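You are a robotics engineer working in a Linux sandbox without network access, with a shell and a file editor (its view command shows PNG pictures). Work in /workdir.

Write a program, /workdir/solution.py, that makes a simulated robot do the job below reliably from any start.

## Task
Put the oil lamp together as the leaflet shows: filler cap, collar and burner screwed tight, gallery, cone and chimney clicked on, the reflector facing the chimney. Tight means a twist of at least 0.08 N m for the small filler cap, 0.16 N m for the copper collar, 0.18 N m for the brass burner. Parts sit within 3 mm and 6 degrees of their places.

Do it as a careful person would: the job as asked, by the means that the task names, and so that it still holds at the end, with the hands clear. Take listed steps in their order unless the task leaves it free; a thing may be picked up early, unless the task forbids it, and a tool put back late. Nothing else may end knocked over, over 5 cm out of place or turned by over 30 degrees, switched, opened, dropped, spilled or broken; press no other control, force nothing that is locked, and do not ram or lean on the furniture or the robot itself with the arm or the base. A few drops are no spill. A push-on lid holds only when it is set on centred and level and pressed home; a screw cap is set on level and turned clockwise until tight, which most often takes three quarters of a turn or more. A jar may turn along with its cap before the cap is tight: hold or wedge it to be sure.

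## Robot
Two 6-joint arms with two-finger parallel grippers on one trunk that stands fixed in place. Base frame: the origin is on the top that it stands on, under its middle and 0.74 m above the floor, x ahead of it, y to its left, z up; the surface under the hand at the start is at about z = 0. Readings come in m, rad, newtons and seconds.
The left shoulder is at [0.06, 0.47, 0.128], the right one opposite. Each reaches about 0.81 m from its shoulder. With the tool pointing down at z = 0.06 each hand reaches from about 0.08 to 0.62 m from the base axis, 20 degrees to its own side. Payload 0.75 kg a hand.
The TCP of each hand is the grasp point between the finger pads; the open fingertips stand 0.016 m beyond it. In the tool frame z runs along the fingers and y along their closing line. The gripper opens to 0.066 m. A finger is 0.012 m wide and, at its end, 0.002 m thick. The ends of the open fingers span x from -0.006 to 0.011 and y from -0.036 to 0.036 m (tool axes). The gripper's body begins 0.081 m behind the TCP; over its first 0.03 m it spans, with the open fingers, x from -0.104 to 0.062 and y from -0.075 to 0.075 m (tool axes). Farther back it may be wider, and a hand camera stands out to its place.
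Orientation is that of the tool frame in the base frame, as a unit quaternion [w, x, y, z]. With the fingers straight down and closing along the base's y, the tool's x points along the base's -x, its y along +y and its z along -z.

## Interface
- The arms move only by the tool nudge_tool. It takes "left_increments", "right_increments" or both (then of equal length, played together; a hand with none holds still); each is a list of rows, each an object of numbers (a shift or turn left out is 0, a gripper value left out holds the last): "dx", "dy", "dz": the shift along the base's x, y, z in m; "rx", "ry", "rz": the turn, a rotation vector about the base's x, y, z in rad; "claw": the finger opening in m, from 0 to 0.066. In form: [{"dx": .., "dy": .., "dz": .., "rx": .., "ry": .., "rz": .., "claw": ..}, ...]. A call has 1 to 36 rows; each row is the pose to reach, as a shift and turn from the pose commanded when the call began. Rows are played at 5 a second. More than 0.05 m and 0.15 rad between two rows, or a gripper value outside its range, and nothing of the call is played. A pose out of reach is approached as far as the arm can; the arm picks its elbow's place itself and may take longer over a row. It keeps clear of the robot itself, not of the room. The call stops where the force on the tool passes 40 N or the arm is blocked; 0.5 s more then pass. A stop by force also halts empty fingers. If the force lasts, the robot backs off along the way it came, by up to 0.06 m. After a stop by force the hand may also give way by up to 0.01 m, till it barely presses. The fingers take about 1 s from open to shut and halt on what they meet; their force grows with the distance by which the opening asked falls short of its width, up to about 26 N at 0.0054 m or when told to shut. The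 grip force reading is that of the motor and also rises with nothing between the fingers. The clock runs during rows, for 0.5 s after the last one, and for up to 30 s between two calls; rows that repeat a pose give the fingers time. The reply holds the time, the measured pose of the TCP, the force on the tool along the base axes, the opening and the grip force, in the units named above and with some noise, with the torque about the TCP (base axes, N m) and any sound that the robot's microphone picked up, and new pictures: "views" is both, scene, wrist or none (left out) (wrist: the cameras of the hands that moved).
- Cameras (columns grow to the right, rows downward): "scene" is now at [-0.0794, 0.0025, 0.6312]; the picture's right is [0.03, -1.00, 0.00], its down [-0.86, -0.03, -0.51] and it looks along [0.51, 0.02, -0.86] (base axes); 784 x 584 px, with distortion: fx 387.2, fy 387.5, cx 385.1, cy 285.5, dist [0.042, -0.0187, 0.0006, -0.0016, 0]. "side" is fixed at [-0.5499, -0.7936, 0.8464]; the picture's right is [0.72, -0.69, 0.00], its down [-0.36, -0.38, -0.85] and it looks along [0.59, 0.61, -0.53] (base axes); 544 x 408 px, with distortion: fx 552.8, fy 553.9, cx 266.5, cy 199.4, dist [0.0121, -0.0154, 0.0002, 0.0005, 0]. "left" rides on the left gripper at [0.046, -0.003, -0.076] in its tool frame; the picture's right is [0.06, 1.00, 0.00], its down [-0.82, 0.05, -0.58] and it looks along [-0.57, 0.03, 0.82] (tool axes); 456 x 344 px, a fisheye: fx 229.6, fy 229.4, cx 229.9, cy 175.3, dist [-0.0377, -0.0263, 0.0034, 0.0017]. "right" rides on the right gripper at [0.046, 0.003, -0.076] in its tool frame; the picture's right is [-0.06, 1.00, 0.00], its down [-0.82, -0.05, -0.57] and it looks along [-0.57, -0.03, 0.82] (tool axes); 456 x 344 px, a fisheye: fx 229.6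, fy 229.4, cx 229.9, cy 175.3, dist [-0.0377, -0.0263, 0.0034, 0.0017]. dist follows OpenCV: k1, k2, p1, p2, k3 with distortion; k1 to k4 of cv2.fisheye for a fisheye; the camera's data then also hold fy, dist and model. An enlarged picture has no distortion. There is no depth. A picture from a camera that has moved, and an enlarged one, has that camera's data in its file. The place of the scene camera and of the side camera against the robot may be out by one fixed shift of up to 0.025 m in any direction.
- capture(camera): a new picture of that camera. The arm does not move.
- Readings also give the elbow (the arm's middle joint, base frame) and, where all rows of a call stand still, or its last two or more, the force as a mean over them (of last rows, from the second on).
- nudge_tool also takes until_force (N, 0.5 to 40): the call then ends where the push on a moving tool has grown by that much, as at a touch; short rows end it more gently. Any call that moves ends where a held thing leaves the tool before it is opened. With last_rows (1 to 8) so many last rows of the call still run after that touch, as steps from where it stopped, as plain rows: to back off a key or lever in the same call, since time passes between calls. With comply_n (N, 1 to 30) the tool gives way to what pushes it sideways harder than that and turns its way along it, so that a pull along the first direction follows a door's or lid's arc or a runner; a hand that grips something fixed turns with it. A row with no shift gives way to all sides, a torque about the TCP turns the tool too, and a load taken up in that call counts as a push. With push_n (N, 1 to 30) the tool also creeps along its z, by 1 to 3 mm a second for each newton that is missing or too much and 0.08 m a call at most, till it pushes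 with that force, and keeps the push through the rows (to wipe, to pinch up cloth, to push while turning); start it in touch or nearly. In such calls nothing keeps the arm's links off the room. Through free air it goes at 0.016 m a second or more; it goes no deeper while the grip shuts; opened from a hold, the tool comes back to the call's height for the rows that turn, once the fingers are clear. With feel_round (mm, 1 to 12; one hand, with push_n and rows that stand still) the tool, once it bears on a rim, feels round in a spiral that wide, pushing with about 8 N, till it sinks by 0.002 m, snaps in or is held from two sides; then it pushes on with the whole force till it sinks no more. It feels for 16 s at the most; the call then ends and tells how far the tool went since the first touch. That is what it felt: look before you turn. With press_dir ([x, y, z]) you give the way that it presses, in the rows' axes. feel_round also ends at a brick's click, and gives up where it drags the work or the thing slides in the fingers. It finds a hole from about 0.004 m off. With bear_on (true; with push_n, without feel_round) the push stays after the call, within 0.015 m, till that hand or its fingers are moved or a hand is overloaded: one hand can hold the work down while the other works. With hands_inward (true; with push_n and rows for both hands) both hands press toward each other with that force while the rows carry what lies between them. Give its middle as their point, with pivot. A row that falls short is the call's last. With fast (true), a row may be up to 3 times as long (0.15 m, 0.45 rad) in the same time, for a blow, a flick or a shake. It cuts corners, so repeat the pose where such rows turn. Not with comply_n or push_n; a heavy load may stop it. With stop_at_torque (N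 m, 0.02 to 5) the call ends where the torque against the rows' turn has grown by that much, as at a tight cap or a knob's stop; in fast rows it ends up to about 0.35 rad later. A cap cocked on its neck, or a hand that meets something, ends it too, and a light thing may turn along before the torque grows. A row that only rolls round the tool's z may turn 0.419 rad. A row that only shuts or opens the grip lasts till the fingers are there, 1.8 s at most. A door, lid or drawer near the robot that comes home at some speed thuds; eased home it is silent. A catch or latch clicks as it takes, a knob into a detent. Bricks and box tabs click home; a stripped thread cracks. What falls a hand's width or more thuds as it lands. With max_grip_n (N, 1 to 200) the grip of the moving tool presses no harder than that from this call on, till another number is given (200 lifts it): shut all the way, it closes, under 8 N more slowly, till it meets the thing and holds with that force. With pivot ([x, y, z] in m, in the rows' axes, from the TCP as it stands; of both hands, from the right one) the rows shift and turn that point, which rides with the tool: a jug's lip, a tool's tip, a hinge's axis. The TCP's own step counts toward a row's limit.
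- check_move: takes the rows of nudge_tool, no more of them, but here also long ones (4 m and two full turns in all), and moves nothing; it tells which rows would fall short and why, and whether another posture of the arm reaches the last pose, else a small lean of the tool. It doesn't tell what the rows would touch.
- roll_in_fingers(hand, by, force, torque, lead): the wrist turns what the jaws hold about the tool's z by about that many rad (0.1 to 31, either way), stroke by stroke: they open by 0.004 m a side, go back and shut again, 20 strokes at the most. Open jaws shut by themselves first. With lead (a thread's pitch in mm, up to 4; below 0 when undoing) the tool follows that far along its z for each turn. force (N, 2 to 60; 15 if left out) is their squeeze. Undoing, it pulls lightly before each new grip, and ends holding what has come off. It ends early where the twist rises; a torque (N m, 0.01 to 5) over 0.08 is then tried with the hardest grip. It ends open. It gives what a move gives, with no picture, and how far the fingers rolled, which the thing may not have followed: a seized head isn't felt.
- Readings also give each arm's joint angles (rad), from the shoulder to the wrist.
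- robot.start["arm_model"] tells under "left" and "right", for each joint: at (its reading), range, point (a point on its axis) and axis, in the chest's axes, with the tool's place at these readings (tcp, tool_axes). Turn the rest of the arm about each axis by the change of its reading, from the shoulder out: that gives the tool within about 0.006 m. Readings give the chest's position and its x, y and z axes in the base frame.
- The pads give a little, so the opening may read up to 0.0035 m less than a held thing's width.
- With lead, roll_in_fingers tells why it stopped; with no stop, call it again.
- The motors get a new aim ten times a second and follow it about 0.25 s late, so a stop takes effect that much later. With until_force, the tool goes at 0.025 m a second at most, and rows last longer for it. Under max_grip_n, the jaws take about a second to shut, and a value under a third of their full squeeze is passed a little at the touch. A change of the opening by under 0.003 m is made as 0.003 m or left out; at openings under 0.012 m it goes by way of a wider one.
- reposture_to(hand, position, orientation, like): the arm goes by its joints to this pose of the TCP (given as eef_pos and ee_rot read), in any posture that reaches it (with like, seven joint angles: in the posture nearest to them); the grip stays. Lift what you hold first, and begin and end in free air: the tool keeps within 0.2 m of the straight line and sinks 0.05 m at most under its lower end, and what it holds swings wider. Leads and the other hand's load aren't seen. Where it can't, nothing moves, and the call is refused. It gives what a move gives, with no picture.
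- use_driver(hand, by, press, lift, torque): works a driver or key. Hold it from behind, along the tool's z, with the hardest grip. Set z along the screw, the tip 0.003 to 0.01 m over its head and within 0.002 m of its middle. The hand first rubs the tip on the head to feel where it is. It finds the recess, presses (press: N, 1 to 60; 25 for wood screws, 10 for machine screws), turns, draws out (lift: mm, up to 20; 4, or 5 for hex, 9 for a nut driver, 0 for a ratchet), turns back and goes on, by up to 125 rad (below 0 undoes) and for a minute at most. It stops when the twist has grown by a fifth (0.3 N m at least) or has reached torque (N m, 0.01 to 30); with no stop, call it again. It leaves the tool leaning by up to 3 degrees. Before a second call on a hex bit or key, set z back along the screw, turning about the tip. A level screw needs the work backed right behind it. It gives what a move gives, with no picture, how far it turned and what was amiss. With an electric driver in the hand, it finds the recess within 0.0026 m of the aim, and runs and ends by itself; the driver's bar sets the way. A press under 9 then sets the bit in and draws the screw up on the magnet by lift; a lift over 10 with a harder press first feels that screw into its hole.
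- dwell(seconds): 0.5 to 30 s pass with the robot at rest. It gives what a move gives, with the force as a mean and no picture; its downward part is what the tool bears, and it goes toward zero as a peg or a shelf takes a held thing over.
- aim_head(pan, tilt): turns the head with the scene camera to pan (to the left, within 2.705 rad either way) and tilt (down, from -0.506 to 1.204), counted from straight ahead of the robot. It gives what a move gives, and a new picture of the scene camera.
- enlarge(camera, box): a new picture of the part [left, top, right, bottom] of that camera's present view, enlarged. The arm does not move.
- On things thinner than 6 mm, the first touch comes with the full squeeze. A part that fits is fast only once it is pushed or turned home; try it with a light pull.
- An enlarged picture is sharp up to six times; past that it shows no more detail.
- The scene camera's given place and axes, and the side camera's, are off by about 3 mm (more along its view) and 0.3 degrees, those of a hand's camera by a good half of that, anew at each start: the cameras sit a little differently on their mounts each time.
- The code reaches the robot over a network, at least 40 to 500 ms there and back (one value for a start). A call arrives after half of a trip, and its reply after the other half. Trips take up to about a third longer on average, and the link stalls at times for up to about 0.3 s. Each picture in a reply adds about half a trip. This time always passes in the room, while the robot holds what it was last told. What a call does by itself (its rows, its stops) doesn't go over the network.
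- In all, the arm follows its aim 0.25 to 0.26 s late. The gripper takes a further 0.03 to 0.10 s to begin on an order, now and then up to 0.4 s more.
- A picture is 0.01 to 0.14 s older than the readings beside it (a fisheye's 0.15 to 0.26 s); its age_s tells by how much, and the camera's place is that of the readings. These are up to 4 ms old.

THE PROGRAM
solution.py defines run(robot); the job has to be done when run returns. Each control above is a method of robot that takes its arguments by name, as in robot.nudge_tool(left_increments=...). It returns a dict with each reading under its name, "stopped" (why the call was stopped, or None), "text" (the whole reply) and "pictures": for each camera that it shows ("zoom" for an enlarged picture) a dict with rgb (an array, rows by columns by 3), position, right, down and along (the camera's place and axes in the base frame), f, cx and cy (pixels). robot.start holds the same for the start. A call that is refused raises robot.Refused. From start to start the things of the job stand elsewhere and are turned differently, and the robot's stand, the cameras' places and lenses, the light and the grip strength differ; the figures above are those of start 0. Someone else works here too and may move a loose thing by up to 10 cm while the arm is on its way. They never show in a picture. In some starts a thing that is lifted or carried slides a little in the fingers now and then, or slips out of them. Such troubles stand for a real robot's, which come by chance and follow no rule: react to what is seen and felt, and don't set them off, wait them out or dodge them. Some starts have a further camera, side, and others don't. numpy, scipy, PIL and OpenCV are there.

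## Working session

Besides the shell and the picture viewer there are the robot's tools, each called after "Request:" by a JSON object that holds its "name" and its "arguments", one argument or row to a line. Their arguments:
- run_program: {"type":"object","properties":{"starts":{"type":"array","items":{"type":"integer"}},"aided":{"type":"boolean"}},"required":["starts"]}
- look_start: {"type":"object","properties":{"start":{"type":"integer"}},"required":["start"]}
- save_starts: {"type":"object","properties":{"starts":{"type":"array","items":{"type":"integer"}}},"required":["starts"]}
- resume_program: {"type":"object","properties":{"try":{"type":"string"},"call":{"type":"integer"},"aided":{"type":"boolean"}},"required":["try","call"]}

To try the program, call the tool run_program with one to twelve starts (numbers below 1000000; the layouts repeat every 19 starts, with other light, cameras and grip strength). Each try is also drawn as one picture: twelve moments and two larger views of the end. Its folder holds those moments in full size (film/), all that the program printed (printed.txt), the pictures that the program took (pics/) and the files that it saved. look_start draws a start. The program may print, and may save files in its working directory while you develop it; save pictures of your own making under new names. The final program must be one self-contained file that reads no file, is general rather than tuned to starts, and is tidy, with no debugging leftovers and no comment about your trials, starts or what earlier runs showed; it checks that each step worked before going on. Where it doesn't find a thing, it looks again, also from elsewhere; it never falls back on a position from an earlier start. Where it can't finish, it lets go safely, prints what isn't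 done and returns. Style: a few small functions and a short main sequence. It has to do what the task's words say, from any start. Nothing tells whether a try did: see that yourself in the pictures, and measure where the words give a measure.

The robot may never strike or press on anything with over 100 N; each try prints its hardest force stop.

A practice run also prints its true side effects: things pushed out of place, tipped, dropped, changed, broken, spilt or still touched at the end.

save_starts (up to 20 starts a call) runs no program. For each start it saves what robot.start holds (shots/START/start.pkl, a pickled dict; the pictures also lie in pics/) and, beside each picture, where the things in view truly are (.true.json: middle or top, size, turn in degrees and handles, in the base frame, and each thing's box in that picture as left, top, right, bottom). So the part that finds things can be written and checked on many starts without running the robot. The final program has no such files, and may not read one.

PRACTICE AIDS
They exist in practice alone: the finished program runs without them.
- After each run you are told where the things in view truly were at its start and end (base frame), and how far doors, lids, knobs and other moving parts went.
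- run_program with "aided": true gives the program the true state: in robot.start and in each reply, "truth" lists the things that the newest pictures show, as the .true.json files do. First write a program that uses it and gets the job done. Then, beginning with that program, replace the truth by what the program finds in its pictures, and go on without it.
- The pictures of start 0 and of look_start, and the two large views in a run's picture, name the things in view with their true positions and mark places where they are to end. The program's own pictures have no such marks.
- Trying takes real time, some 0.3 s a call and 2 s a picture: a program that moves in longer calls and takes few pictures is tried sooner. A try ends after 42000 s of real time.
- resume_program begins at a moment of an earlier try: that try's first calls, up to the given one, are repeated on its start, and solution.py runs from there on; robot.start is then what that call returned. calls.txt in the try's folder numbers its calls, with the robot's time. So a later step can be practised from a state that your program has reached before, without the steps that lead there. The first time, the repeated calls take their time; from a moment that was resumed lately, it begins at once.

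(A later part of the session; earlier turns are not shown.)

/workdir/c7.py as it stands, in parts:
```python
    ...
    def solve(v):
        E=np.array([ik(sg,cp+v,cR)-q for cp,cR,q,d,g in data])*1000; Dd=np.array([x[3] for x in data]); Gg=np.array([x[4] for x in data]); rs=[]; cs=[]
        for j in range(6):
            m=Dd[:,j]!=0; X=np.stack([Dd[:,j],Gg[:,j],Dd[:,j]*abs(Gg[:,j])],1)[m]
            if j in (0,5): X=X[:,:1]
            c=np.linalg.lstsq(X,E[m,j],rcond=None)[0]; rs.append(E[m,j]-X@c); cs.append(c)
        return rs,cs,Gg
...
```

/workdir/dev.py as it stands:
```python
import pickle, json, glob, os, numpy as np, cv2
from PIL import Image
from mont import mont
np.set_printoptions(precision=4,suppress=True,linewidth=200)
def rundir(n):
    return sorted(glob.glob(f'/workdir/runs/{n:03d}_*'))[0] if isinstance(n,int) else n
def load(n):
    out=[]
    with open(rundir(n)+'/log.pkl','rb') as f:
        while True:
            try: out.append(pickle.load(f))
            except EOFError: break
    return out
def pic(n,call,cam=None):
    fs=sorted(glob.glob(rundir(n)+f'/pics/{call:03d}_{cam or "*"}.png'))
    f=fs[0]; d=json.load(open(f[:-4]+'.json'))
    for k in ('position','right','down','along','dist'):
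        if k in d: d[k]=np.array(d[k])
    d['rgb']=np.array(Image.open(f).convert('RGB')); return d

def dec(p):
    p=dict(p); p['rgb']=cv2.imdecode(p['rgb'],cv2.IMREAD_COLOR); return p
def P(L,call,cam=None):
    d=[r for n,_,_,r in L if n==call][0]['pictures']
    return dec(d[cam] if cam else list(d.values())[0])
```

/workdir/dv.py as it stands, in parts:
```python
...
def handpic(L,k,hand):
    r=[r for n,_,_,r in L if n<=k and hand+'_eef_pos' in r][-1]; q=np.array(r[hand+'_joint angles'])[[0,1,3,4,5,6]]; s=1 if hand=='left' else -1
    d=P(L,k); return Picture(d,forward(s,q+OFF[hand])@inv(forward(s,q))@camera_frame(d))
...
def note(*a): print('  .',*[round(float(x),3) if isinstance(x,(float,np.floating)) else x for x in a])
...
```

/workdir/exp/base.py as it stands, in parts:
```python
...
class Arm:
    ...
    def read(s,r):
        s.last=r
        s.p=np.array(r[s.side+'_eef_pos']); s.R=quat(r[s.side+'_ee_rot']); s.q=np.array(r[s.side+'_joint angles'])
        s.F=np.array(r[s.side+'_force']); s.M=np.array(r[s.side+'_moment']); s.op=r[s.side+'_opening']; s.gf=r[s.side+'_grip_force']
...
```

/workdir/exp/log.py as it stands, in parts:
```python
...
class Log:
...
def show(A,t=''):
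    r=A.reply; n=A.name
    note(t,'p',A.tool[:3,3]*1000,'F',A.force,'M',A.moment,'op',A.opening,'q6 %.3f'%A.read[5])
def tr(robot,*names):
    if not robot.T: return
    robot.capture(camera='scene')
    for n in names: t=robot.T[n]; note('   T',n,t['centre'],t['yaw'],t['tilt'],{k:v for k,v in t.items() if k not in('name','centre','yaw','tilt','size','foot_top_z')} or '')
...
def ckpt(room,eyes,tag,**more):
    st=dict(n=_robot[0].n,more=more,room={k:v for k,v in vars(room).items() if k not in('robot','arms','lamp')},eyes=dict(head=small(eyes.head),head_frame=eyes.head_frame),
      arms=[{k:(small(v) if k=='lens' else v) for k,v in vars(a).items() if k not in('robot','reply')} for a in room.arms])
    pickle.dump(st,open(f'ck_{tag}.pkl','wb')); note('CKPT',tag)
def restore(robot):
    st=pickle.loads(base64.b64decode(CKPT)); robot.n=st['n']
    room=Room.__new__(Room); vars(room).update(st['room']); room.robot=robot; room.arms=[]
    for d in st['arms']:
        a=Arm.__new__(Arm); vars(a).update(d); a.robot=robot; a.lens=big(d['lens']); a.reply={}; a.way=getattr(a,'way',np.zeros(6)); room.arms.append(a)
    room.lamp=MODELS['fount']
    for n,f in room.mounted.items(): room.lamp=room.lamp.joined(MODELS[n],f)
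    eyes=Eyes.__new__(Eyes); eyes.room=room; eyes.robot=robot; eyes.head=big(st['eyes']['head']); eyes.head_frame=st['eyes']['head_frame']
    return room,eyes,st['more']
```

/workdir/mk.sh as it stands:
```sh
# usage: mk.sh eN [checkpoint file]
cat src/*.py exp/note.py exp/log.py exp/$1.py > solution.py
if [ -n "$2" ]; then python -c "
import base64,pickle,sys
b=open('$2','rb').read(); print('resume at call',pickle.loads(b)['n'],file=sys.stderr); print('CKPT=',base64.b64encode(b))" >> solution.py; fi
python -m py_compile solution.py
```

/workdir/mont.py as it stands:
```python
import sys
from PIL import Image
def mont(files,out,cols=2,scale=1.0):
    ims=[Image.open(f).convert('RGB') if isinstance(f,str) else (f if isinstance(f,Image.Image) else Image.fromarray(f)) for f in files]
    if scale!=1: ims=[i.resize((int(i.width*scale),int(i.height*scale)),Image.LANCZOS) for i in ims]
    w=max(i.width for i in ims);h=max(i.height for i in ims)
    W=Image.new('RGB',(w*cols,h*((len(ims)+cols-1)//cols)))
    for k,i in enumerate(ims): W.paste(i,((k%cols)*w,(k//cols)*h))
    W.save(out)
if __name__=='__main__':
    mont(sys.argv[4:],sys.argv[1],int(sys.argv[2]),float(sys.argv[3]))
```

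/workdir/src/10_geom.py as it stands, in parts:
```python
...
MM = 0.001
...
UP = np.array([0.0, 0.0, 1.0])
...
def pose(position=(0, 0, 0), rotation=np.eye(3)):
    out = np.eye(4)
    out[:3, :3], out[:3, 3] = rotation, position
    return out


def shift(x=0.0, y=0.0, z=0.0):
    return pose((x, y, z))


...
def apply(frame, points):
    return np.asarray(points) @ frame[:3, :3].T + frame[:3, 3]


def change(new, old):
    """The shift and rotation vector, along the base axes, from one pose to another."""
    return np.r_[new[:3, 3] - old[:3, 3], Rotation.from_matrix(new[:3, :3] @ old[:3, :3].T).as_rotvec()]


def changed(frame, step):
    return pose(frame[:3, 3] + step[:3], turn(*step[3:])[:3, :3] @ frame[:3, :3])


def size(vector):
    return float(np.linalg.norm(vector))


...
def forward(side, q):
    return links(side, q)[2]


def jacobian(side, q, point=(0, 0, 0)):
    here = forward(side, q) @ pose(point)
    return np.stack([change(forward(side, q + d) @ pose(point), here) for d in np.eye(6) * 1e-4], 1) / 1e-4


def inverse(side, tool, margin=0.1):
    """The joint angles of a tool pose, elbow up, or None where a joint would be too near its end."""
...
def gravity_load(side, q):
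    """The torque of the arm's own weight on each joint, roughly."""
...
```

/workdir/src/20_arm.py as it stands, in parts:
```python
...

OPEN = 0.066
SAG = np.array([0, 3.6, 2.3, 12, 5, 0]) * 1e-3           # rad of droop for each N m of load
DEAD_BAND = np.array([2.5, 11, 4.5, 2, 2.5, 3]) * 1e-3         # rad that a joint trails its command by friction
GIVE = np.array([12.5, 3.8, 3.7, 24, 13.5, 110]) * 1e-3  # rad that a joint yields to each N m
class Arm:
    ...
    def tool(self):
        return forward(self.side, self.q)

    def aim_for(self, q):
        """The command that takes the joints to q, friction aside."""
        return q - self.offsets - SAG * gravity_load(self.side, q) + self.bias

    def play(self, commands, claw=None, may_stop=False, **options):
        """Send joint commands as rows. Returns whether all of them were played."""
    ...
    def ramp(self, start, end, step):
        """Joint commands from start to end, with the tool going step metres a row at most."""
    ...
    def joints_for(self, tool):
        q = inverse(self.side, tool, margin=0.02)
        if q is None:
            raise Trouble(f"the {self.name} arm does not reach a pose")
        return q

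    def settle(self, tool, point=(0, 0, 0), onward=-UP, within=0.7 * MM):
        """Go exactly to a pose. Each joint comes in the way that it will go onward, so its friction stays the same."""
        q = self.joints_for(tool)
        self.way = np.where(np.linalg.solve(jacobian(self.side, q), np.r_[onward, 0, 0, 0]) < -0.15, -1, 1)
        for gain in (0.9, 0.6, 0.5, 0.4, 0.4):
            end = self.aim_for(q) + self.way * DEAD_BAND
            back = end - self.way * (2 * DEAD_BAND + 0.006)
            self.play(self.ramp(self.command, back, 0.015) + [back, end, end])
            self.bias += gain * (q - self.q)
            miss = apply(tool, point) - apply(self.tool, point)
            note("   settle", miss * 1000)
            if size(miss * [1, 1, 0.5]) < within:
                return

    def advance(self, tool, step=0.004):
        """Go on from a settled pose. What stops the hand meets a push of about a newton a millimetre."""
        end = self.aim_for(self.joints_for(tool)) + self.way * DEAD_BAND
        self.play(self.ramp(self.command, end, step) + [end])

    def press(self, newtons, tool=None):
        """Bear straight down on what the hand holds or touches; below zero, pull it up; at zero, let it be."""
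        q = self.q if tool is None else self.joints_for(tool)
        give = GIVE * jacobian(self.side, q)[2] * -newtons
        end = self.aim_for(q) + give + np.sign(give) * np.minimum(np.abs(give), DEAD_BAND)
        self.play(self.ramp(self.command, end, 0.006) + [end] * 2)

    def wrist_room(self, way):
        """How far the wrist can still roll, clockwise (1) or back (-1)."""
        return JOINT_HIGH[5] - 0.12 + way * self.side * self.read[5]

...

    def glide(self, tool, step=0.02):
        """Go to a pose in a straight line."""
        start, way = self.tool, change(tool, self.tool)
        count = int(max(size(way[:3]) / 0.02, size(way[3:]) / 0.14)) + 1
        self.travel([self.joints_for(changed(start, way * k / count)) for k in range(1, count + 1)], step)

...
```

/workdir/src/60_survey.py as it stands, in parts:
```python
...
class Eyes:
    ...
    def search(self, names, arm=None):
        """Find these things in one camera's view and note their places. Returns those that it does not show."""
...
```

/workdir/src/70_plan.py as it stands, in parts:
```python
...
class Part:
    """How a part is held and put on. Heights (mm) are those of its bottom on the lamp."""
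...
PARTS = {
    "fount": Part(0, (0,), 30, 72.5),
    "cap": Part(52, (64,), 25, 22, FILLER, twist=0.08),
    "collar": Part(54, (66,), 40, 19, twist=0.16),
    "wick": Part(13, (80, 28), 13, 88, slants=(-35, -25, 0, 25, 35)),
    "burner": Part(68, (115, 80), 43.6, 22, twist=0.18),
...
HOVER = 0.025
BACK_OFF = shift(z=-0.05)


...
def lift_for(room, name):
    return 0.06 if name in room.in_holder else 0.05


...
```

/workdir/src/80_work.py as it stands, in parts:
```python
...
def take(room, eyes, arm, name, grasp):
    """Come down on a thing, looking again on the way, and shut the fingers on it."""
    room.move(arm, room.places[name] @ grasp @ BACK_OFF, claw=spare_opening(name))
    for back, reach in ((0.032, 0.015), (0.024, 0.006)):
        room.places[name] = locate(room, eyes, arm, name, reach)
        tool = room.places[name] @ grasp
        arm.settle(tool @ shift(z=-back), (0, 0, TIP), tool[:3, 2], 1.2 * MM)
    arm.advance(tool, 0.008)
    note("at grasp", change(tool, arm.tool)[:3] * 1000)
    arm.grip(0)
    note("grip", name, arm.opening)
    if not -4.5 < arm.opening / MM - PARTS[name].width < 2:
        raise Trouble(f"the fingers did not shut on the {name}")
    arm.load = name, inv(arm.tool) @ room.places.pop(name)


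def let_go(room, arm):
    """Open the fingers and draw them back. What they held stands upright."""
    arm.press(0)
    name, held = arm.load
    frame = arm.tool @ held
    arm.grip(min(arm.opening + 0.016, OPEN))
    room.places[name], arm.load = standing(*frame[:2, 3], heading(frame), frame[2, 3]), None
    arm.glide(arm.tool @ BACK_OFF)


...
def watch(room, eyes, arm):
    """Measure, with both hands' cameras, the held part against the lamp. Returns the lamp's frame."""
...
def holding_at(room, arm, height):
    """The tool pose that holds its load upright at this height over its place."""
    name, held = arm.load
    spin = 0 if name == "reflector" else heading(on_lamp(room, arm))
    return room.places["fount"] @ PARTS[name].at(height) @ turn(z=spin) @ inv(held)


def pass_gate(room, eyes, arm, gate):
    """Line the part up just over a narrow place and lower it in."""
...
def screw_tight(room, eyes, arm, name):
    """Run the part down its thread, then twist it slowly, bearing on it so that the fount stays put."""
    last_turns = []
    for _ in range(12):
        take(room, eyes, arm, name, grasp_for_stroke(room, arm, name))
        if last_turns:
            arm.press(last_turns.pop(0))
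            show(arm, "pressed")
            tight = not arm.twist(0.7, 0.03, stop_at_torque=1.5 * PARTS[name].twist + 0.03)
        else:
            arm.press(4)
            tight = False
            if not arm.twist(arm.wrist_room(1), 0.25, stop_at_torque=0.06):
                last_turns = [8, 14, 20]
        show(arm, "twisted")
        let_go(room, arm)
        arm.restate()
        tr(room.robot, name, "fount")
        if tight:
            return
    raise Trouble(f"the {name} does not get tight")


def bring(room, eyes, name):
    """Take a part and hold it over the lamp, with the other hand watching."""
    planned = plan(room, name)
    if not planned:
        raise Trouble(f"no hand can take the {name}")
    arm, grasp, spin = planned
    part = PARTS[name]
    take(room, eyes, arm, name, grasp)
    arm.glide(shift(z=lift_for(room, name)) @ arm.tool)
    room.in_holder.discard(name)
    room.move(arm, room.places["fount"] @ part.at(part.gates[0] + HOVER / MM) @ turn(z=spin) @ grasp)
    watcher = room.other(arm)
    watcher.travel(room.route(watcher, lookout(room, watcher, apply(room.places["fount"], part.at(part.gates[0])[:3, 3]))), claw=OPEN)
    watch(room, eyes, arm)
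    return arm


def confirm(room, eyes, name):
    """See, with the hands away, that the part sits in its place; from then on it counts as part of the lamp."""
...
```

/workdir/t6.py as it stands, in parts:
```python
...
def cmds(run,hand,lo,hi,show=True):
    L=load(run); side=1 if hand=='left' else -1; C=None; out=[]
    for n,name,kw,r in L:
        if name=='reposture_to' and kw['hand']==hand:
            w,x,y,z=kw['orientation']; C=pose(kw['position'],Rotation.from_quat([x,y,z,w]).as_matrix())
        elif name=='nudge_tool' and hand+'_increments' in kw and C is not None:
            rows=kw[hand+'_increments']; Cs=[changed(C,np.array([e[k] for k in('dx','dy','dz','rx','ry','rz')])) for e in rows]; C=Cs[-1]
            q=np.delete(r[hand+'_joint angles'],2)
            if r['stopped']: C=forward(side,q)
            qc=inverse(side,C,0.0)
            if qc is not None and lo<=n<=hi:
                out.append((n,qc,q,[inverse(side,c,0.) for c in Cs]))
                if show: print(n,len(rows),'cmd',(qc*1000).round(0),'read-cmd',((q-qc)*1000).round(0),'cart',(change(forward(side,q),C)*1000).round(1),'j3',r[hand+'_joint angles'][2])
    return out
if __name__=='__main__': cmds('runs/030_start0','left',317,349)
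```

```bash
cd /workdir && python - <<'E'
import re
def sub(path, old, new, count=1):
    s=open(path).read()
    assert old in s, (path, old[:60])
    open(path,'w').write(s.replace(old,new,count))
s=open('src/20_arm.py').read()
a=s.index('    def settle('); b=s.index('    def press(')
s=s[:a]+'''    def settle(self, tool, point=(0, 0, 0), onward=-UP, within=0.7 * MM):
        """Go exactly to a pose. Each joint comes in the way that it will go onward, so its friction stays the same."""
        q = self.joints_for(tool)
        rates = np.linalg.solve(jacobian(self.side, q), np.r_[onward, 0, 0, 0])
        self.way = np.where(rates < -0.15, -1, 1)
        run_up = self.way * (0.008 * np.abs(rates) + 1.5 * DEAD_BAND + 0.003)
        for gain in (0.8, 0.6, 0.5, 0.4):
            end = self.aim_for(q) + self.way * DEAD_BAND
            self.play(self.ramp(self.command, end - run_up, 0.008) + [end - k * run_up for k in (1, 0.8, 0.6, 0.4, 0.2, 0, 0)])
            self.bias += gain * (q - self.q)
            miss = apply(tool, point) - apply(self.tool, point)
            note("   settle", miss * 1000)
            if size(miss - 0.7 * (miss @ onward) * onward) < within:
                return

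    def advance(self, tool, onward=-UP, step=0.003):
        """Go along a straight line to a pose. What stops the hand meets a push of about a newton a millimetre."""
        length = change(tool, self.tool)[:3] @ onward
        path = [self.joints_for(pose(-left * onward) @ tool) for left in np.linspace(length, 0, int(abs(length) / step) + 2)]
        rates = (path[-1] - path[0]) / (abs(length) + 1e-6)
        self.way = np.where(np.abs(rates) > 0.15, np.sign(rates), self.way)
        commands = [self.aim_for(q) + self.way * DEAD_BAND for q in path[1:]]
        self.play(self.ramp(self.command, commands[0], 1.5 * step) + commands[1:] + commands[-1:])

'''+s[b:]
s=s.replace('''    def glide(self''','''    def lift(self, height):
        self.advance(shift(z=height) @ self.tool, UP, 0.005)

    def back_off(self):
        self.advance(self.tool @ BACK_OFF, -self.tool[:3, 2], 0.007)

    def glide(self''')
s=s.replace('OPEN = 0.066\n','OPEN = 0.066\nBACK_OFF = shift(z=-0.05)\n')
open('src/20_arm.py','w').write(s)
sub('src/70_plan.py','BACK_OFF = shift(z=-0.05)\n','')
sub('src/80_work.py','    arm.advance(tool, 0.008)\n','    arm.advance(tool, tool[:3, 2], 0.005)\n')
sub('src/80_work.py','    arm.glide(arm.tool @ BACK_OFF)\n','    arm.back_off()\n')
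sub('src/80_work.py','arm.glide(shift(z=lift_for(room, name)) @ arm.tool)','arm.lift(lift_for(room, name))')
sub('src/80_work.py','arm.wrist_room(1), 0.25,','arm.wrist_room(1), 0.14,')
sub('src/70_plan.py','Part(54, (66,), 40','Part(55, (66,), 40')
sub('src/70_plan.py','Part(13, (80, 28), 13','Part(14, (81, 29), 13')
sub('exp/log.py',"    for n,f in room.mounted.items(): room.lamp","    for n,f in room.mounted.items(): f[2,3]=PARTS[n].seat*MM; room.lamp")
E
python - <<'E'
import pickle
T=pickle.load(open('/workdir/truth0.pkl','rb'))
for s in T if isinstance(T,dict) else range(len(T)):
    t=T[s]; print(s,[ (n,t[n]['yaw']) for n in('holder','reflector','fount') if n in t], t['holder']['centre'][:2], t['fount']['centre'][:2], t['chimney']['centre'][:2] if 'chimney' in t else '')
E
cat > exp/e18.py <<'E'
def run(robot):
    robot=Log(robot); room,eyes,more=restore(robot)
    name='wick'
    eyes.search(['holder'])
    A=bring(room,eyes,name); tr(robot,'wick','holder')
    for gate in PARTS[name].gates: pass_gate(room,eyes,A,gate)
    A.advance(holding_at(room,A,PARTS[name].seat-3)); show(A,'down'); watch(room,eyes,A)
    let_go(room,A); tr(robot,name,'fount'); confirm(room,eyes,name); ckpt(room,eyes,name)
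    name='burner'
    eyes.search([name])
    A=bring(room,eyes,name)
    pass_gate(room,eyes,A,115); ckpt(room,eyes,'burner_over')
    for h in (100,92,84,76,68):
        A.advance(holding_at(room,A,h)); show(A,h); watch(room,eyes,A)
    tr(robot,name,'wick','fount')
E
sh mk.sh e18 runs/030_start0/ck_collar.pkl
```

```text
0 [('holder', -66.0), ('reflector', -66.0), ('fount', -109.0)] [0.197, 0.299] [0.255, -0.079] [0.31, -0.274]
1 [('holder', -80.0), ('reflector', -80.0), ('fount', -124.0)] [0.307, 0.285] [0.161, 0.088] [0.259, -0.123]
2 [('holder', -82.0), ('reflector', -82.0), ('fount', -7.0)] [0.307, 0.317] [0.216, 0.084] [0.413, -0.336]
3 [('holder', -90.0), ('reflector', -90.0), ('fount', -129.0)] [0.3, 0.168] [0.236, -0.032] [0.38, -0.249]
4 [('holder', -121.0), ('reflector', -121.0), ('fount', -66.0)] [0.242, 0.258] [0.321, 0.023] [0.334, -0.226]
5 [('holder', -52.0), ('reflector', -52.0), ('fount', -109.0)] [0.23, 0.29] [0.234, 0.051] [0.259, -0.222]
6 [('holder', -96.0), ('reflector', -96.0), ('fount', 15.0)] [0.341, 0.304] [0.233, 0.065] [0.33, -0.318]
7 [('holder', -95.0), ('reflector', -95.0), ('fount', 23.0)] [0.297, 0.228] [0.36, 0.0] [0.252, -0.273]
8 [('holder', -84.0), ('reflector', -84.0), ('fount', -74.0)] [0.294, 0.146] [0.295, -0.066] [0.352, -0.343]
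9 [('holder', -73.0), ('reflector', -73.0), ('fount', -48.0)] [0.403, 0.32] [0.334, 0.103] [0.358, -0.26]
10 [('holder', -100.0), ('reflector', -100.0), ('fount', -60.0)] [0.29, 0.256] [0.247, 0.004] [0.354, -0.219]
11 [('holder', -90.0), ('reflector', -90.0), ('fount', -40.0)] [0.281, 0.248] [0.26, -0.036] [0.408, -0.323]
12 [('holder', -106.0), ('reflector', -106.0), ('fount', -15.0)] [0.288, 0.265] [0.376, 0.021] [0.418, -0.138]
13 [('holder', -91.0), ('reflector', -91.0), ('fount', -83.0)] [0.223, 0.265] [0.147, -0.036] [0.166, -0.271]
14 [('holder', -85.0), ('reflector', -85.0), ('fount', 149.0)] [0.404, 0.239] [0.341, 0.011] [0.254, -0.311]
15 [('holder', -65.0), ('reflector', -65.0), ('fount', 69.0)] [0.31, 0.325] [0.326, 0.13] [0.394, -0.181]
16 [('holder', -123.0), ('reflector', -123.0), ('fount', -44.0)] [0.267, 0.355] [0.195, -0.048] [0.132, -0.272]
17 [('holder', -77.0), ('reflector', -77.0), ('fount', -75.0)] [0.318, 0.266] [0.28, 0.024] [0.33, -0.263]
18 [('holder', -97.0), ('reflector', -97.0), ('fount', 90.0)] [0.355, 0.121] [0.339, -0.063] [0.056, -0.249]resume at call 360
```

Request:
{"name": "resume_program", "arguments": {
  "try": "030_start0",
  "call": 360,
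  "aided": true
}}

```text
start 0: the program ran to its end; ended at 838 s after 100 calls; force stops 0; side effects: lamp burner is still touched; picture: runs/032_start0/film.png
truly, at the start (base frame, m): lamp fount middle [0.255, -0.079, 0.033], turned -109.0 degrees; lamp wick middle [0.178, 0.341, 0.056], turned -66.0 degrees; tin reflector middle [0.202, 0.271, 0.097], turned -66.0 degrees; small filler cap middle [0.172, 0.076, 0.01], turned -16.0 degrees; copper collar middle [0.238, 0.122, 0.013], turned -175.0 degrees; brass burner middle [0.142, 0.148, 0.017], turned 111.0 degrees; pronged gallery middle [0.073, -0.173, 0.007], turned -81.0 degrees; flame cone middle [0.352, 0.13, 0.016], turned 43.0 degrees; glass chimney middle [0.31, -0.274, 0.031], turned 11.0 degrees; leaflet middle [0.519, -0.015, 0.133], turned -85.0 degrees; wick holder middle [0.197, 0.299, 0.023], turned -66.0 degrees
truly, at the end (base frame, m): lamp fount middle [0.22, -0.022, 0.033], turned -73.0 degrees; lamp wick middle [0.215, -0.023, 0.064], turned -44.0 degrees; tin reflector middle [0.202, 0.271, 0.097], turned -66.0 degrees; small filler cap middle [0.188, 0.021, 0.062], turned -8.0 degrees; copper collar middle [0.216, -0.023, 0.068], turned 177.0 degrees; brass burner middle [0.216, -0.017, 0.09], turned 83.0 degrees; pronged gallery middle [0.073, -0.173, 0.007], turned -81.0 degrees; flame cone middle [0.352, 0.13, 0.016], turned 43.0 degrees; glass chimney middle [0.31, -0.274, 0.031], turned 11.0 degrees; leaflet middle [0.519, -0.015, 0.133], turned -85.0 degrees; wick holder middle [0.197, 0.299, 0.023], turned -66.0 degrees
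```

```bash
cd /workdir && cut -c1-170 runs/032_start0/notes.txt; ls runs/032_start0/*.jpg | tr '\n' ' '
```

```text
#362 holder 0.7585 0.2377 0.7585 True [0.2 0.3 0. ]
#364 locate wick 0.9316 [ 1.41 -4.28  1.48 -0.5  -0.36  0.15]
#365    settle [ 1.25 -0.1   2.83]
#366    settle [-0.9  -0.9  -0.02]
#367 locate wick 0.9 [-0.16  0.47  0.34 -0.07  0.06 -0.08]
#368    settle [ 0.21  0.57 -0.59]
#369 at grasp [-0.68 -1.46  0.92]
#370 grip wick 0.0115
#374   lamp left 0.8015 [-0.15  0.81 -0.48  0.66 -0.34 -0.35]
#375   lamp right 0.8732 [ 0.47 -0.31  0.86 -0.63  0.11  0.26]
#375   part 0.783 moved [ 0.11  0.69  0.5   0.47 -0.37  0.01] on lamp [ -3.79   2.4  117.95] 0.6784
#376    T wick [0.216, -0.018, 0.166] -53.0 0 
#376    T holder [0.197, 0.299, 0.023] -66.0 0 
#377    settle [-1.07  0.   -7.52]
#378    settle [ 0.1  -1.05 -0.78]
#379    settle [-1.29  0.21 -1.03]
#380    settle [0.68 0.39 0.91]
#381   lamp left 0.8398 [ 0.38  0.08  0.04  0.02 -0.03  0.08]
#382   lamp right 0.8844 [ 0.05 -0.5   0.93 -0.64  0.16  0.18]
#382   part 0.7863 moved [-0.22  0.39 -0.36  0.21  0.34  0.01] on lamp [-0.29 -1.2  89.69] 0.5752
#383    settle [ 1.37 -0.68  1.87]
#384    settle [-0.89  1.21 -1.79]
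#385    settle [-0.17 -0.28 -1.17]
#386   lamp left 0.848 [ 0.11  0.21 -0.09  0.03  0.01  0.08]
#387   lamp right 0.8947 [-0.11 -0.64  0.96 -0.67  0.13  0.05]
#387   part 0.7866 moved [ 0.07 -0.31  0.64 -0.72 -0.2   0.  ] on lamp [ 0.2   0.06 85.9 ] 0.7977
#388 sunk [ 0.49 -1.   75.41]
#389   lamp left 0.8497 [-0.02 -0.11  0.31 -0.06 -0.03 -0.06]
#390   lamp right 0.8909 [-0.09 -0.56  0.68 -0.61  0.17  0.13]
#390   part 0.7748 moved [ 0.32 -0.94 -0.2  -0.66 -0.11  0.  ] on lamp [ 1.48 -0.9  74.9 ] 0.7589
#391    settle [-0.37 -1.12 -1.43]
#392    settle [-1.11 -0.11 -0.13]
#393    settle [0.39 1.54 0.11]
#394    settle [ 0.2  -0.22  0.17]
#395   lamp left 0.8366 [ 0.38 -0.15  0.42 -0.23  0.07  0.17]
#396   lamp right 0.8889 [-0.62 -0.42  0.27 -0.39  0.1  -0.08]
#396   part 0.7756 moved [-0.16  0.45 -0.12  0.42  0.25  0.  ] on lamp [-0.87 -0.57 38.29] 0.9577
#397    settle [-0.05  0.13 -0.03]
#398   lamp left 0.8238 [-0.06 -0.1  -0.03 -0.07  0.1   0.09]
#399   lamp right 0.8792 [-0.66 -0.21  0.26 -0.28  0.03 -0.18]
#399   part 0.8244 moved [-0.07 -0.27 -0.12 -0.11  0.03  0.  ] on lamp [ 0.33 -0.12 31.94] 0.086
#400 sunk [ 0.13 -0.62 22.7 ]
#401   lamp left 0.8347 [ 0.25 -0.14  0.14 -0.   -0.08 -0.03]
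#402   lamp right 0.8703 [-0.8  -0.33  0.27 -0.27  0.11 -0.14]
#402   part 0.8776 moved [-0.3   0.57 -0.02  0.26  0.29 -0.  ] on lamp [-0.69 -0.91 22.54] 0.4282
#403 down p [222.5  -24.87 101.07] F [ 0.   5.8 10.6] M [ 0.08  0.1  -0.04] op 0.0115 q6 -0.316
#404   lamp left 0.833 [-0.16  0.31  0.12  0.01  0.07 -0.  ]
#405   lamp right 0.8443 [-0.82 -0.56  0.07 -0.26  0.08 -0.16]
#405   part 0.8722 moved [-0.26 -1.18  0.11 -0.82  0.18 -0.  ] on lamp [ 2.15 -1.03 14.18] 1.001
#409    T wick [0.215, -0.024, 0.064] -39.0 0 
#409    T fount [0.219, -0.022, 0.033] -73.0 0 
#415 fount 0.7902 0.7902 0.7902 True [ 0.22 -0.03  0.  ]
#416 confirm wick 0.8562 [-0.05 -0.42  1.09  0.17 -0.62  0.14]
#416 CKPT wick
#418 burner 0.823 0.823 0.823 True [0.05 0.15 0.  ]
#420 locate burner 0.8699 [ 2.77 -1.03  0.64  0.54 -0.15 -0.03]
#421    settle [-0.01 -0.35  3.18]
#422 locate burner 0.7577 [-0.2  -0.02  0.34 -0.01  0.09  0.15]
#423    settle [ 0.45 -0.52  0.11]
#424 at grasp [ 1.81  0.15 -0.84]
#425 grip burner 0.0406
#429   lamp left 0.7551 [ 1.02 -0.48  0.1   0.56 -0.24 -0.3 ]
#430   lamp right 0.8442 [ 0.86  1.07 -0.91 -0.54  0.19  0.71]
#430   part 0.8653 moved [-0.67 -0.14  0.09  0.16 -0.27 -0.49] on lamp [ -2.03   1.11 149.49] 1.182
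#431    settle [ 1.04 -0.09 -9.31]
#432    settle [-1.72 -0.47 -2.29]
#433    settle [-0.54  0.01  0.54]
#434   lamp left 0.7848 [-0.17 -0.21  0.36 -0.06 -0.13 -0.02]
#435   lamp right 0.8439 [ 1.25  1.33 -1.36 -0.47  0.28  0.77]
#435   part 0.8547 moved [-0.02 -0.09 -0.12 -0.09  0.01  0.23] on lamp [  0.29   0.94 123.98] 0.131
#436    settle [-0.64  0.49  4.16]
#437    settle [-0.63  0.28  5.38]
#438    settle [ 0.35 -1.5   4.35]
#439    settle [ 0.69 -0.06 -1.78]
#440   lamp left 0.801 [ 0.37  0.7  -0.32  0.16 -0.11  0.06]
#441   lamp right 0.8601 [ 0.76  0.48 -0.94 -0.7   0.44  0.7 ]
#441   part 0.8464 moved [ 0.06 -0.05 -0.17  0.05 -0.08 -0.21] on lamp [  0.11  -0.81 119.95] 0.0502
#442 sunk [  0.92  -1.39 111.89]
#443   lamp left 0.8162 [-0.1  -0.33  0.25 -0.17 -0.01  0.04]
#444   lamp right 0.8606 [ 0.84  0.76 -1.11 -0.56  0.43  0.64]
#444   part 0.8703 moved [-0.03  0.03  0.14 -0.05  0.06  0.13] on lamp [  0.91  -1.29 111.77] 0.1537
#444 CKPT burner_over
#445 100 p [221.11 -26.4  125.52] F [ 0.3 -1.6  1.1] M [ 0.13 -0.02  0.01] op 0.0406 q6 -0.096
#446   lamp left 0.8289 [ 0.04 -0.28  0.2  -0.12  0.07  0.06]
#447   lamp right 0.8592 [ 0.48  0.92 -1.08 -0.47  0.36  0.6 ]
#447   part 0.8621 moved [-0.01  0.01  0.05 -0.06  0.02 -0.29] on lamp [  0.98  -1.43 102.95] 0.2668
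#448 92 p [220.9  -25.04 118.06] F [ 0.7 -2.   1.2] M [ 0.14 -0.01  0.  ] op 0.0406 q6 -0.094
#449   lamp left 0.8328 [0.09 0.32 0.11 0.04 0.04 0.11]
#450   lamp right 0.8598 [ 0.6   0.71 -1.31 -0.54  0.31  0.41]
#450   part 0.824 moved [ 0.04 -0.    0.02 -0.02 -0.04  0.02] on lamp [-0.25 -1.49 95.39] 0.1217
#451 84 p [221.24 -24.56 111.1 ] F [ 0.6 -2.3  1.6] M [ 0.13 -0.03 -0.03] op 0.0406 q6 -0.093
#452   lamp left 0.8455 [-0.12  0.15 -0.08  0.24 -0.23 -0.27]
#453   lamp right 0.8427 [ 1.07  0.7  -1.47 -0.83  0.51  0.58]
#453   part 0.8166 moved [ 0.03 -0.08 -0.17  0.03 -0.01 -0.07] on lamp [-0.52 -0.56 88.34] 0.4311
#454 76 p [221.79 -25.79 104.42] F [ 0.5 -1.9  4.9] M [ 0.15 -0.03  0.  ] op 0.0406 q6 -0.091
#455   lamp left 0.8399 [ 0.05  0.12 -0.12 -0.01  0.03  0.09]
#456   lamp right 0.8533 [ 0.95  0.57 -1.28 -0.83  0.45  0.42]
#456   part 0.8213 moved [-0.02 -0.01 -0.05  0.14  0.01 -0.12] on lamp [ 1.04 -0.62 81.74] 0.43
#457 68 p [222.86 -24.31  97.24] F [ 0.4 -1.7  3.3] M [ 0.13  0.04 -0.04] op 0.0403 q6 -0.089
#458   lamp left 0.8754 [ 0.49 -0.04  0.28 -0.17 -0.01  0.18]
#459   lamp right 0.8513 [ 0.99  0.76 -1.59 -0.68  0.48  0.32]
#459   part 0.8328 moved [-0.09  0.22 -0.21  0.69  0.16 -3.39] on lamp [-0.15  0.24 74.06] 0.2083
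#460    T burner [0.216, -0.017, 0.09] 83.0 0 
#460    T wick [0.215, -0.023, 0.064] -44.0 0 
#460    T fount [0.22, -0.022, 0.033] -73.0 0 
runs/032_start0/k364_locate.jpg runs/032_start0/k367_locate.jpg runs/032_start0/k375_watch.jpg runs/032_start0/k382_watch.jpg runs/032_start0/k387_watch.jpg runs/032_start0/k390_watch.jpg runs/032_start0/k396_watch.jpg runs/032_start0/k399_watch.jpg runs/032_start0/k402_watch.jpg runs/032_start0/k405_watch.jpg runs/032_start0/k416_confirm.jpg runs/032_start0/k420_locate.jpg runs/032_start0/k422_locate.jpg runs/032_start0/k430_watch.jpg runs/032_start0/k435_watch.jpg runs/032_start0/k441_watch.jpg runs/032_start0/k444_watch.jpg runs/032_start0/k447_watch.jpg runs/032_start0/k450_watch.jpg runs/032_start0/k453_watch.jpg runs/032_start0/k456_watch.jpg runs/032_start0/k459_watch.jpg 
```

```bash
cd /workdir && python mont.py v/a.png 2 0.6 runs/032_start0/k{375,402,444,459}_watch.jpg runs/032_start0/k367_locate.jpg runs/032_start0/k416_confirm.jpg
```

```text
(no output)
```

View /workdir/v/a.png

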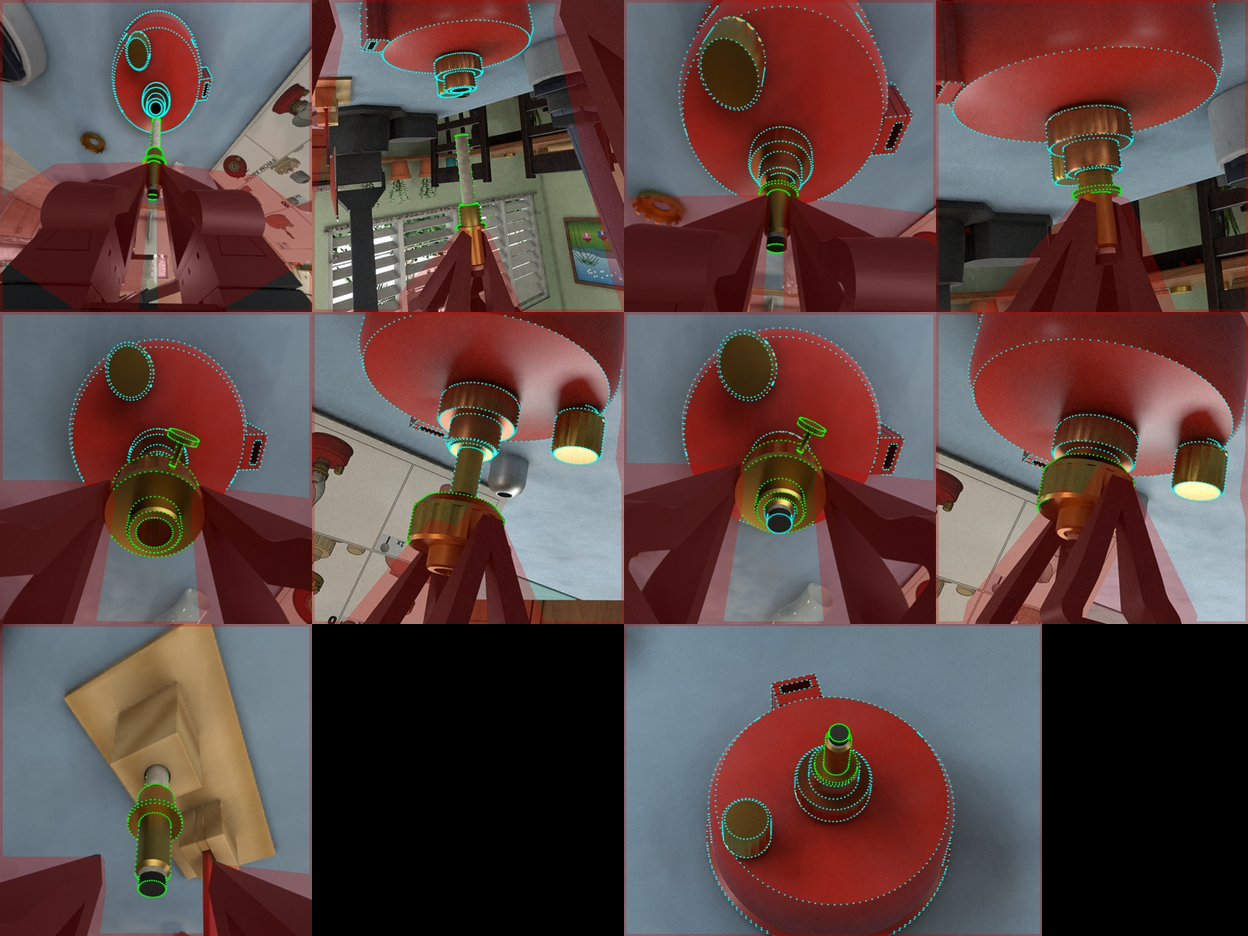

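```bash
cd /workdir && cat > t7.py <<'E'
from dv import *
import sys
def cmds(run,hand,lo,hi,C=None):
    L=load(run); side=1 if hand=='left' else -1; out=[]; pq=None
    for n,name,kw,r in L:
        if name=='reposture_to' and kw['hand']==hand:
            w,x,y,z=kw['orientation']; C=pose(kw['position'],Rotation.from_quat([x,y,z,w]).as_matrix())
        elif name=='nudge_tool' and hand+'_increments' in kw and C is not None:
            rows=kw[hand+'_increments']; Cs=[changed(C,np.array([e[k] for k in('dx','dy','dz','rx','ry','rz')])) for e in rows]; C=Cs[-1]
            q=np.delete(r[hand+'_joint angles'],2)
            if r['stopped']: C=forward(side,q)
            qs=[inverse(side,c,0.) for c in Cs]; qc=inverse(side,C,0.0)
            if qc is not None and lo<=n<=hi and all(x is not None for x in qs):
                last=qs[-1]-qs[max(len(qs)-5,0)]
                print(n,len(rows),'last',(last*1000).round(0),'moved',((q-pq)*1000).round(0) if pq is not None else '','read-cmd-sag',((q-qc-SAG*gravity_load(side,q))*1000).round(0))
            pq=q
if __name__=='__main__': cmds(sys.argv[1],sys.argv[2],int(sys.argv[3]),int(sys.argv[4]))
E
python t7.py runs/032_start0 left 400 460 | sed 's/  */ /g'; python t7.py runs/030_start5 left 70 130 | sed 's/  */ /g';  python t7.py runs/030_start5 right 70 230 | sed 's/  */ /g' | head -40
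```

```text
419 20 last [264. 75. 91. -89. 46. 72.] moved read-cmd-sag [ -5. -11. -5. 2. -7. -8.]
421 8 last [ 4. 21. 13. 4. -21. 5.] moved [ -4. 54. 18. -3. -43. 2.] read-cmd-sag [ -5. -11. -6. -0. 0. -3.]
423 9 last [ 4. 21. 13. 4. -21. 5.] moved [ 4. 6. 10. -2. -21. -2.] read-cmd-sag [ -1. -13. -6. -2. 2. -5.]
424 6 last [ -0. 32. 18. -0. -50. 0.] moved [ 1. 48. 32. 4. -86. 6.] read-cmd-sag [ 2. -17. -5. 0. 0. -1.]
425 2 last [0. 0. 0. 0. 0. 0.] moved [0. 4. 0. 0. 2. 0.] read-cmd-sag [ 2. -13. -5. 0. 2. -1.]
426 13 last [ 0. -25. -22. -0. 47. 0.] moved [ 2. -101. -74. 1. 178. 0.] read-cmd-sag [-0. 10. -1. -1. 2. -5.]
427 9 last [-129. 224. -457. -1. 227. -249.] moved [ -345. 583. -1220. 0. 609. -657.] read-cmd-sag [ -0. -19. -5. 1. 6. 1.]
431 9 last [ 4. -12. 23. 4. -21. 5.] moved [ 5. 10. 35. -3. -35. 6.] read-cmd-sag [ 1. -6. -12. -3. 10. -2.]
432 9 last [ 4. -12. 23. 4. -21. 5.] moved [-7. 9. 7. 3. -9. -7.] read-cmd-sag [ -4. -9. -10. -1. 7. -6.]
433 8 last [ 4. -12. 23. 4. -21. 5.] moved [ 3. 9. -3. -3. 2. 1.] read-cmd-sag [ -4. -3. -12. -3. 8. -7.]
436 8 last [ 4. 12. 22. 4. -20. 5.] moved [ 2. 5. 22. -2. -24. 2.] read-cmd-sag [ -4. -17. -16. -3. 7. -6.]
437 11 last [ 4. 12. 22. 4. -20. 5.] moved [ 0. 0. 6. 0. -4. -2.] read-cmd-sag [ -5. -9. -13. -3. 4. -9.]
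438 11 last [ 4. 12. 22. 4. -20. 5.] moved [ 0. -11. 15. 2. -5. 7.] read-cmd-sag [ -5. -14. 3. -1. -4. -3.]
439 10 last [ 4. 12. 22. 4. -20. 5.] moved [ 4. 0. -22. -2. 16. -1.] read-cmd-sag [ -1. -15. -11. -3. 8. -2.]
442 5 last [ 0. 0. 29. 0. -30. 0.] moved [ 0. 0. 28. 0. -32. 0.] read-cmd-sag [ -1. -15. -19. -2. 11. -2.]
445 5 last [ 0. 2. 27. -0. -28. 0.] moved [ 0. -1. 31. 0. -33. 3.] read-cmd-sag [ -1. -15. -16. -1. 7. 1.]
448 5 last [ 0. 2. 23. -0. -26. 0.] moved [ 0. 0. 26. 0. -21. 2.] read-cmd-sag [ -0. -16. -13. -2. 12. 1.]
451 5 last [ 0. 3. 23. -0. -26. 0.] moved [ -2. -2. 25. 0. -26. 1.] read-cmd-sag [ -1. -22. -9. -3. 8. 1.]
454 6 last [ 0. 4. 19. -0. -22. 0.] moved [ 0. 7. 12. 0. -21. 2.] read-cmd-sag [ -4. -20. -13. 2. 7. -3.]
457 6 last [ -0. 5. 19. -0. -24. 0.] moved [ -4. -5. 31. -2. -31. 2.] read-cmd-sag [ -7. -27. -6. -2. 4. -2.]
75 18 last [ 152. 57. 171. -127. -548. 125.] moved [1735. 118. 658. 1. -782. -92.] read-cmd-sag [ 1. -5. -7. 1. 5. 2.]
77 4 last [ 11. 28. 15. 10. -11. 12.] moved [ -2. 56. 28. 6. -78. -9.] read-cmd-sag [ 1. -12. -6. -5. 4. 1.]
79 4 last [ 11. 28. 15. 10. -11. 12.] moved [-10. 24. 11. 6. -30. -12.] read-cmd-sag [ -1. -10. -9. -9. 7. 2.]
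80 5 last [ 2. 52. 32. 4. -85. -2.] moved [ 7. 69. 45. 7. -115. 3.] read-cmd-sag [ 3. -11. -6. -7. 6. 8.]
81 2 last [0. 0. 0. 0. 0. 0.] moved [0. 3. 0. 0. 0. 0.] read-cmd-sag [ 3. -8. -6. -7. 6. 8.]
82 4 last [ 0. -85. -63. -2. 149. 3.] moved [ -2. -133. -82. 2. 223. -1.] read-cmd-sag [-0. 6. 3. -1. 1. -1.]
83 8 last [-134. 247. -355. -7. 100. 21.] moved [-311. 562. -820. -17. 229. 47.] read-cmd-sag [ 1. -22. 11. -2. -4. -4.]
87 4 last [ 11. 28. 15. 10. -11. 12.] moved [ -5. 27. 16. 10. -38. -14.] read-cmd-sag [ -4. -23. -6. -0. 4. -9.]
88 4 last [ 11. 28. 15. 10. -11. 12.] moved [ 4. 15. -6. -10. 10. 17.] read-cmd-sag [ -2. -19. -10. -2. 11. -1.]
89 5 last [ 5. 13. 8. 6. -8. 4.] moved [ 1. -5. 7. -2. -16. -7.] read-cmd-sag [ -0. -22. -4. -5. -1. -4.]
90 5 last [ 5. 15. 7. 6. -3. 6.] moved [-3. 2. -3. 4. 7. 4.] read-cmd-sag [ -3. -21. -6. -3. 2. -1.]
93 4 last [ 11. 28. 15. 10. -11. 12.] moved [ -2. 9. 12. 3. -19. 0.] read-cmd-sag [ -4. -20. -7. -1. 3. -3.]
96 4 last [ 0. 8. 12. 3. -20. -1.] moved [ 4. 10. 17. 0. -28. 5.] read-cmd-sag [ -1. -22. -7. -5. 5. 4.]
99 4 last [ 0. -6. -2. -3. 2. 2.] moved [ 0. 0. 0. -2. 0. 0.] read-cmd-sag [ -1. -10. -2. -1. 1. 0.]
100 2 last [0. 0. 0. 0. 0. 0.] moved [0. 0. 0. 0. 0. 0.] read-cmd-sag [ -1. -10. -2. -1. 1. 0.]
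101 4 last [ -1. -33. -69. -0. 101. 0.] moved [ 0. -40. -94. 0. 154. -4.] read-cmd-sag [-1. 4. 1. 1. 3. -4.]
105 22 last [ 1. -0. -0. -1. 0. 412.] moved [ 3. -2. -3. -8. 0. 2878.] read-cmd-sag [ -3. 2. 1. 1. 2. -10.]
107 4 last [ 11. 28. 15. 10. -11. 12.] moved [ -2. 4. 43. 8. -74. 2.] read-cmd-sag [ -2. -21. -6. -4. -2. -2.]
109 4 last [ 11. 28. 15. 10. -11. 12.] moved [ -5. 1. 25. 7. -31. -3.] read-cmd-sag [ -4. -22. -5. -3. -2. -5.]
110 5 last [ 1. 23. 30. -0. -53. 1.] moved [ 4. 30. 43. 0. -73. 8.] read-cmd-sag [ -1. -24. -2. -3. -4. 2.]
111 2 last [0. 0. 0. 0. 0. 0.] moved [-2. 4. 0. -2. 3. -3.] read-cmd-sag [ -3. -20. -2. -5. -1. -1.]
112 3 last [0. 0. 0. 0. 0. 0.] moved [0. 0. 0. 0. 0. 0.] read-cmd-sag [ -1. -23. -9. -1. -5. -1.]
113 24 last [ 0. -0. 0. -0. 0. -961.] moved [ 2. 1. 2. -1. 5. -5754.] read-cmd-sag [ 1. -22. -7. -2. -0. 10.]
114 4 last [ 1. -5. -3. -0. 2. 6.] moved [0. 0. 0. 0. 0. 1.] read-cmd-sag [ -0. -11. -1. -1. -5. -0.]
115 2 last [0. 0. 0. 0. 0. 0.] moved [ 0. 0. 0. -2. 0. 2.] read-cmd-sag [ -0. -11. -1. -3. -5. 2.]
116 4 last [ -1. -34. -67. -0. 101. 0.] moved [ -2. -42. -85. 0. 149. -2.] read-cmd-sag [-2. 3. 10. -1. -7. -4.]
119 36 last [ 1. 0. -1. -1. 1. 549.] moved [ 5. 0. -11. -7. 9. 4940.] read-cmd-sag [-1. 0. 6. 1. -3. -5.]
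120 7 last [ 0. 0. -1. -1. 0. 412.] moved [ 0. 0. -3. 0. 1. 822.] read-cmd-sag [-2. -0. 4. 2. -2. -7.]
122 4 last [ 11. 28. 15. 10. -11. 12.] moved [ -3. 2. 42. 7. -64. -2.] read-cmd-sag [ -4. -22. -3. -2. -3. -5.]
124 4 last [ 11. 28. 15. 10. -11. 12.] moved [ 1. 0. 26. -2. -35. 5.] read-cmd-sag [ -2. -24. 1. -6. -4. -2.]
125 4 last [ -1. 21. 26. 2. -47. -2.] moved [ 2. 35. 33. 7. -67. 4.] read-cmd-sag [ 1. -20. -5. -1. -1. 4.]
126 2 last [0. 0. 0. 0. 0. 0.] moved [-3. 0. 0. 0. -1. 0.] read-cmd-sag [ -2. -20. -5. -1. -2. 4.]
127 3 last [0. 0. 0. 0. 0. 0.] moved [0. 0. 0. 0. 0. 0.] read-cmd-sag [ 1. -24. -4. -2. -8. 0.]
128 24 last [ 0. 0. 0. -0. -0. -964.] moved [ -2. 5. -4. 2. 7. -5774.] read-cmd-sag [ -1. -19. -8. -0. -1. 7.]
129 4 last [-1. -3. -6. 1. 3. 4.] moved [-2. 0. 0. 2. 0. -5.] read-cmd-sag [ -0. -13. 4. -1. -7. -5.]
130 2 last [0. 0. 0. 0. 0. 0.] moved [0. 0. 0. 0. 0. 0.] read-cmd-sag [ -0. -13. 4. -1. -7. -5.]
84 21 last [ 328. 62. 58. -138. -122. 210.] moved [2184. 405. 386. -917. -808. 1405.] read-cmd-sag [ -5. -14. -5. -2. 2. -3.]
102 21 last [-328. -62. -58. 138. 122. -210.] moved [-2180. -406. -370. 911. 806. -1398.] read-cmd-sag [ 5. 3. 8. -5. -3. 2.]
195 20 last [ 292. 64. 70. -106. -183. 176.] moved [ 1843. 406. 421. -645. -1152. 1095.] read-cmd-sag [ -4. -2. -11. 16. 4. -15.]
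211 20 last [-292. -64. -70. 106. 183. -176.] moved [-1838. -398. -416. 644. 1152. -1091.] read-cmd-sag [10. 11. 13. -6. -3. 6.]
```

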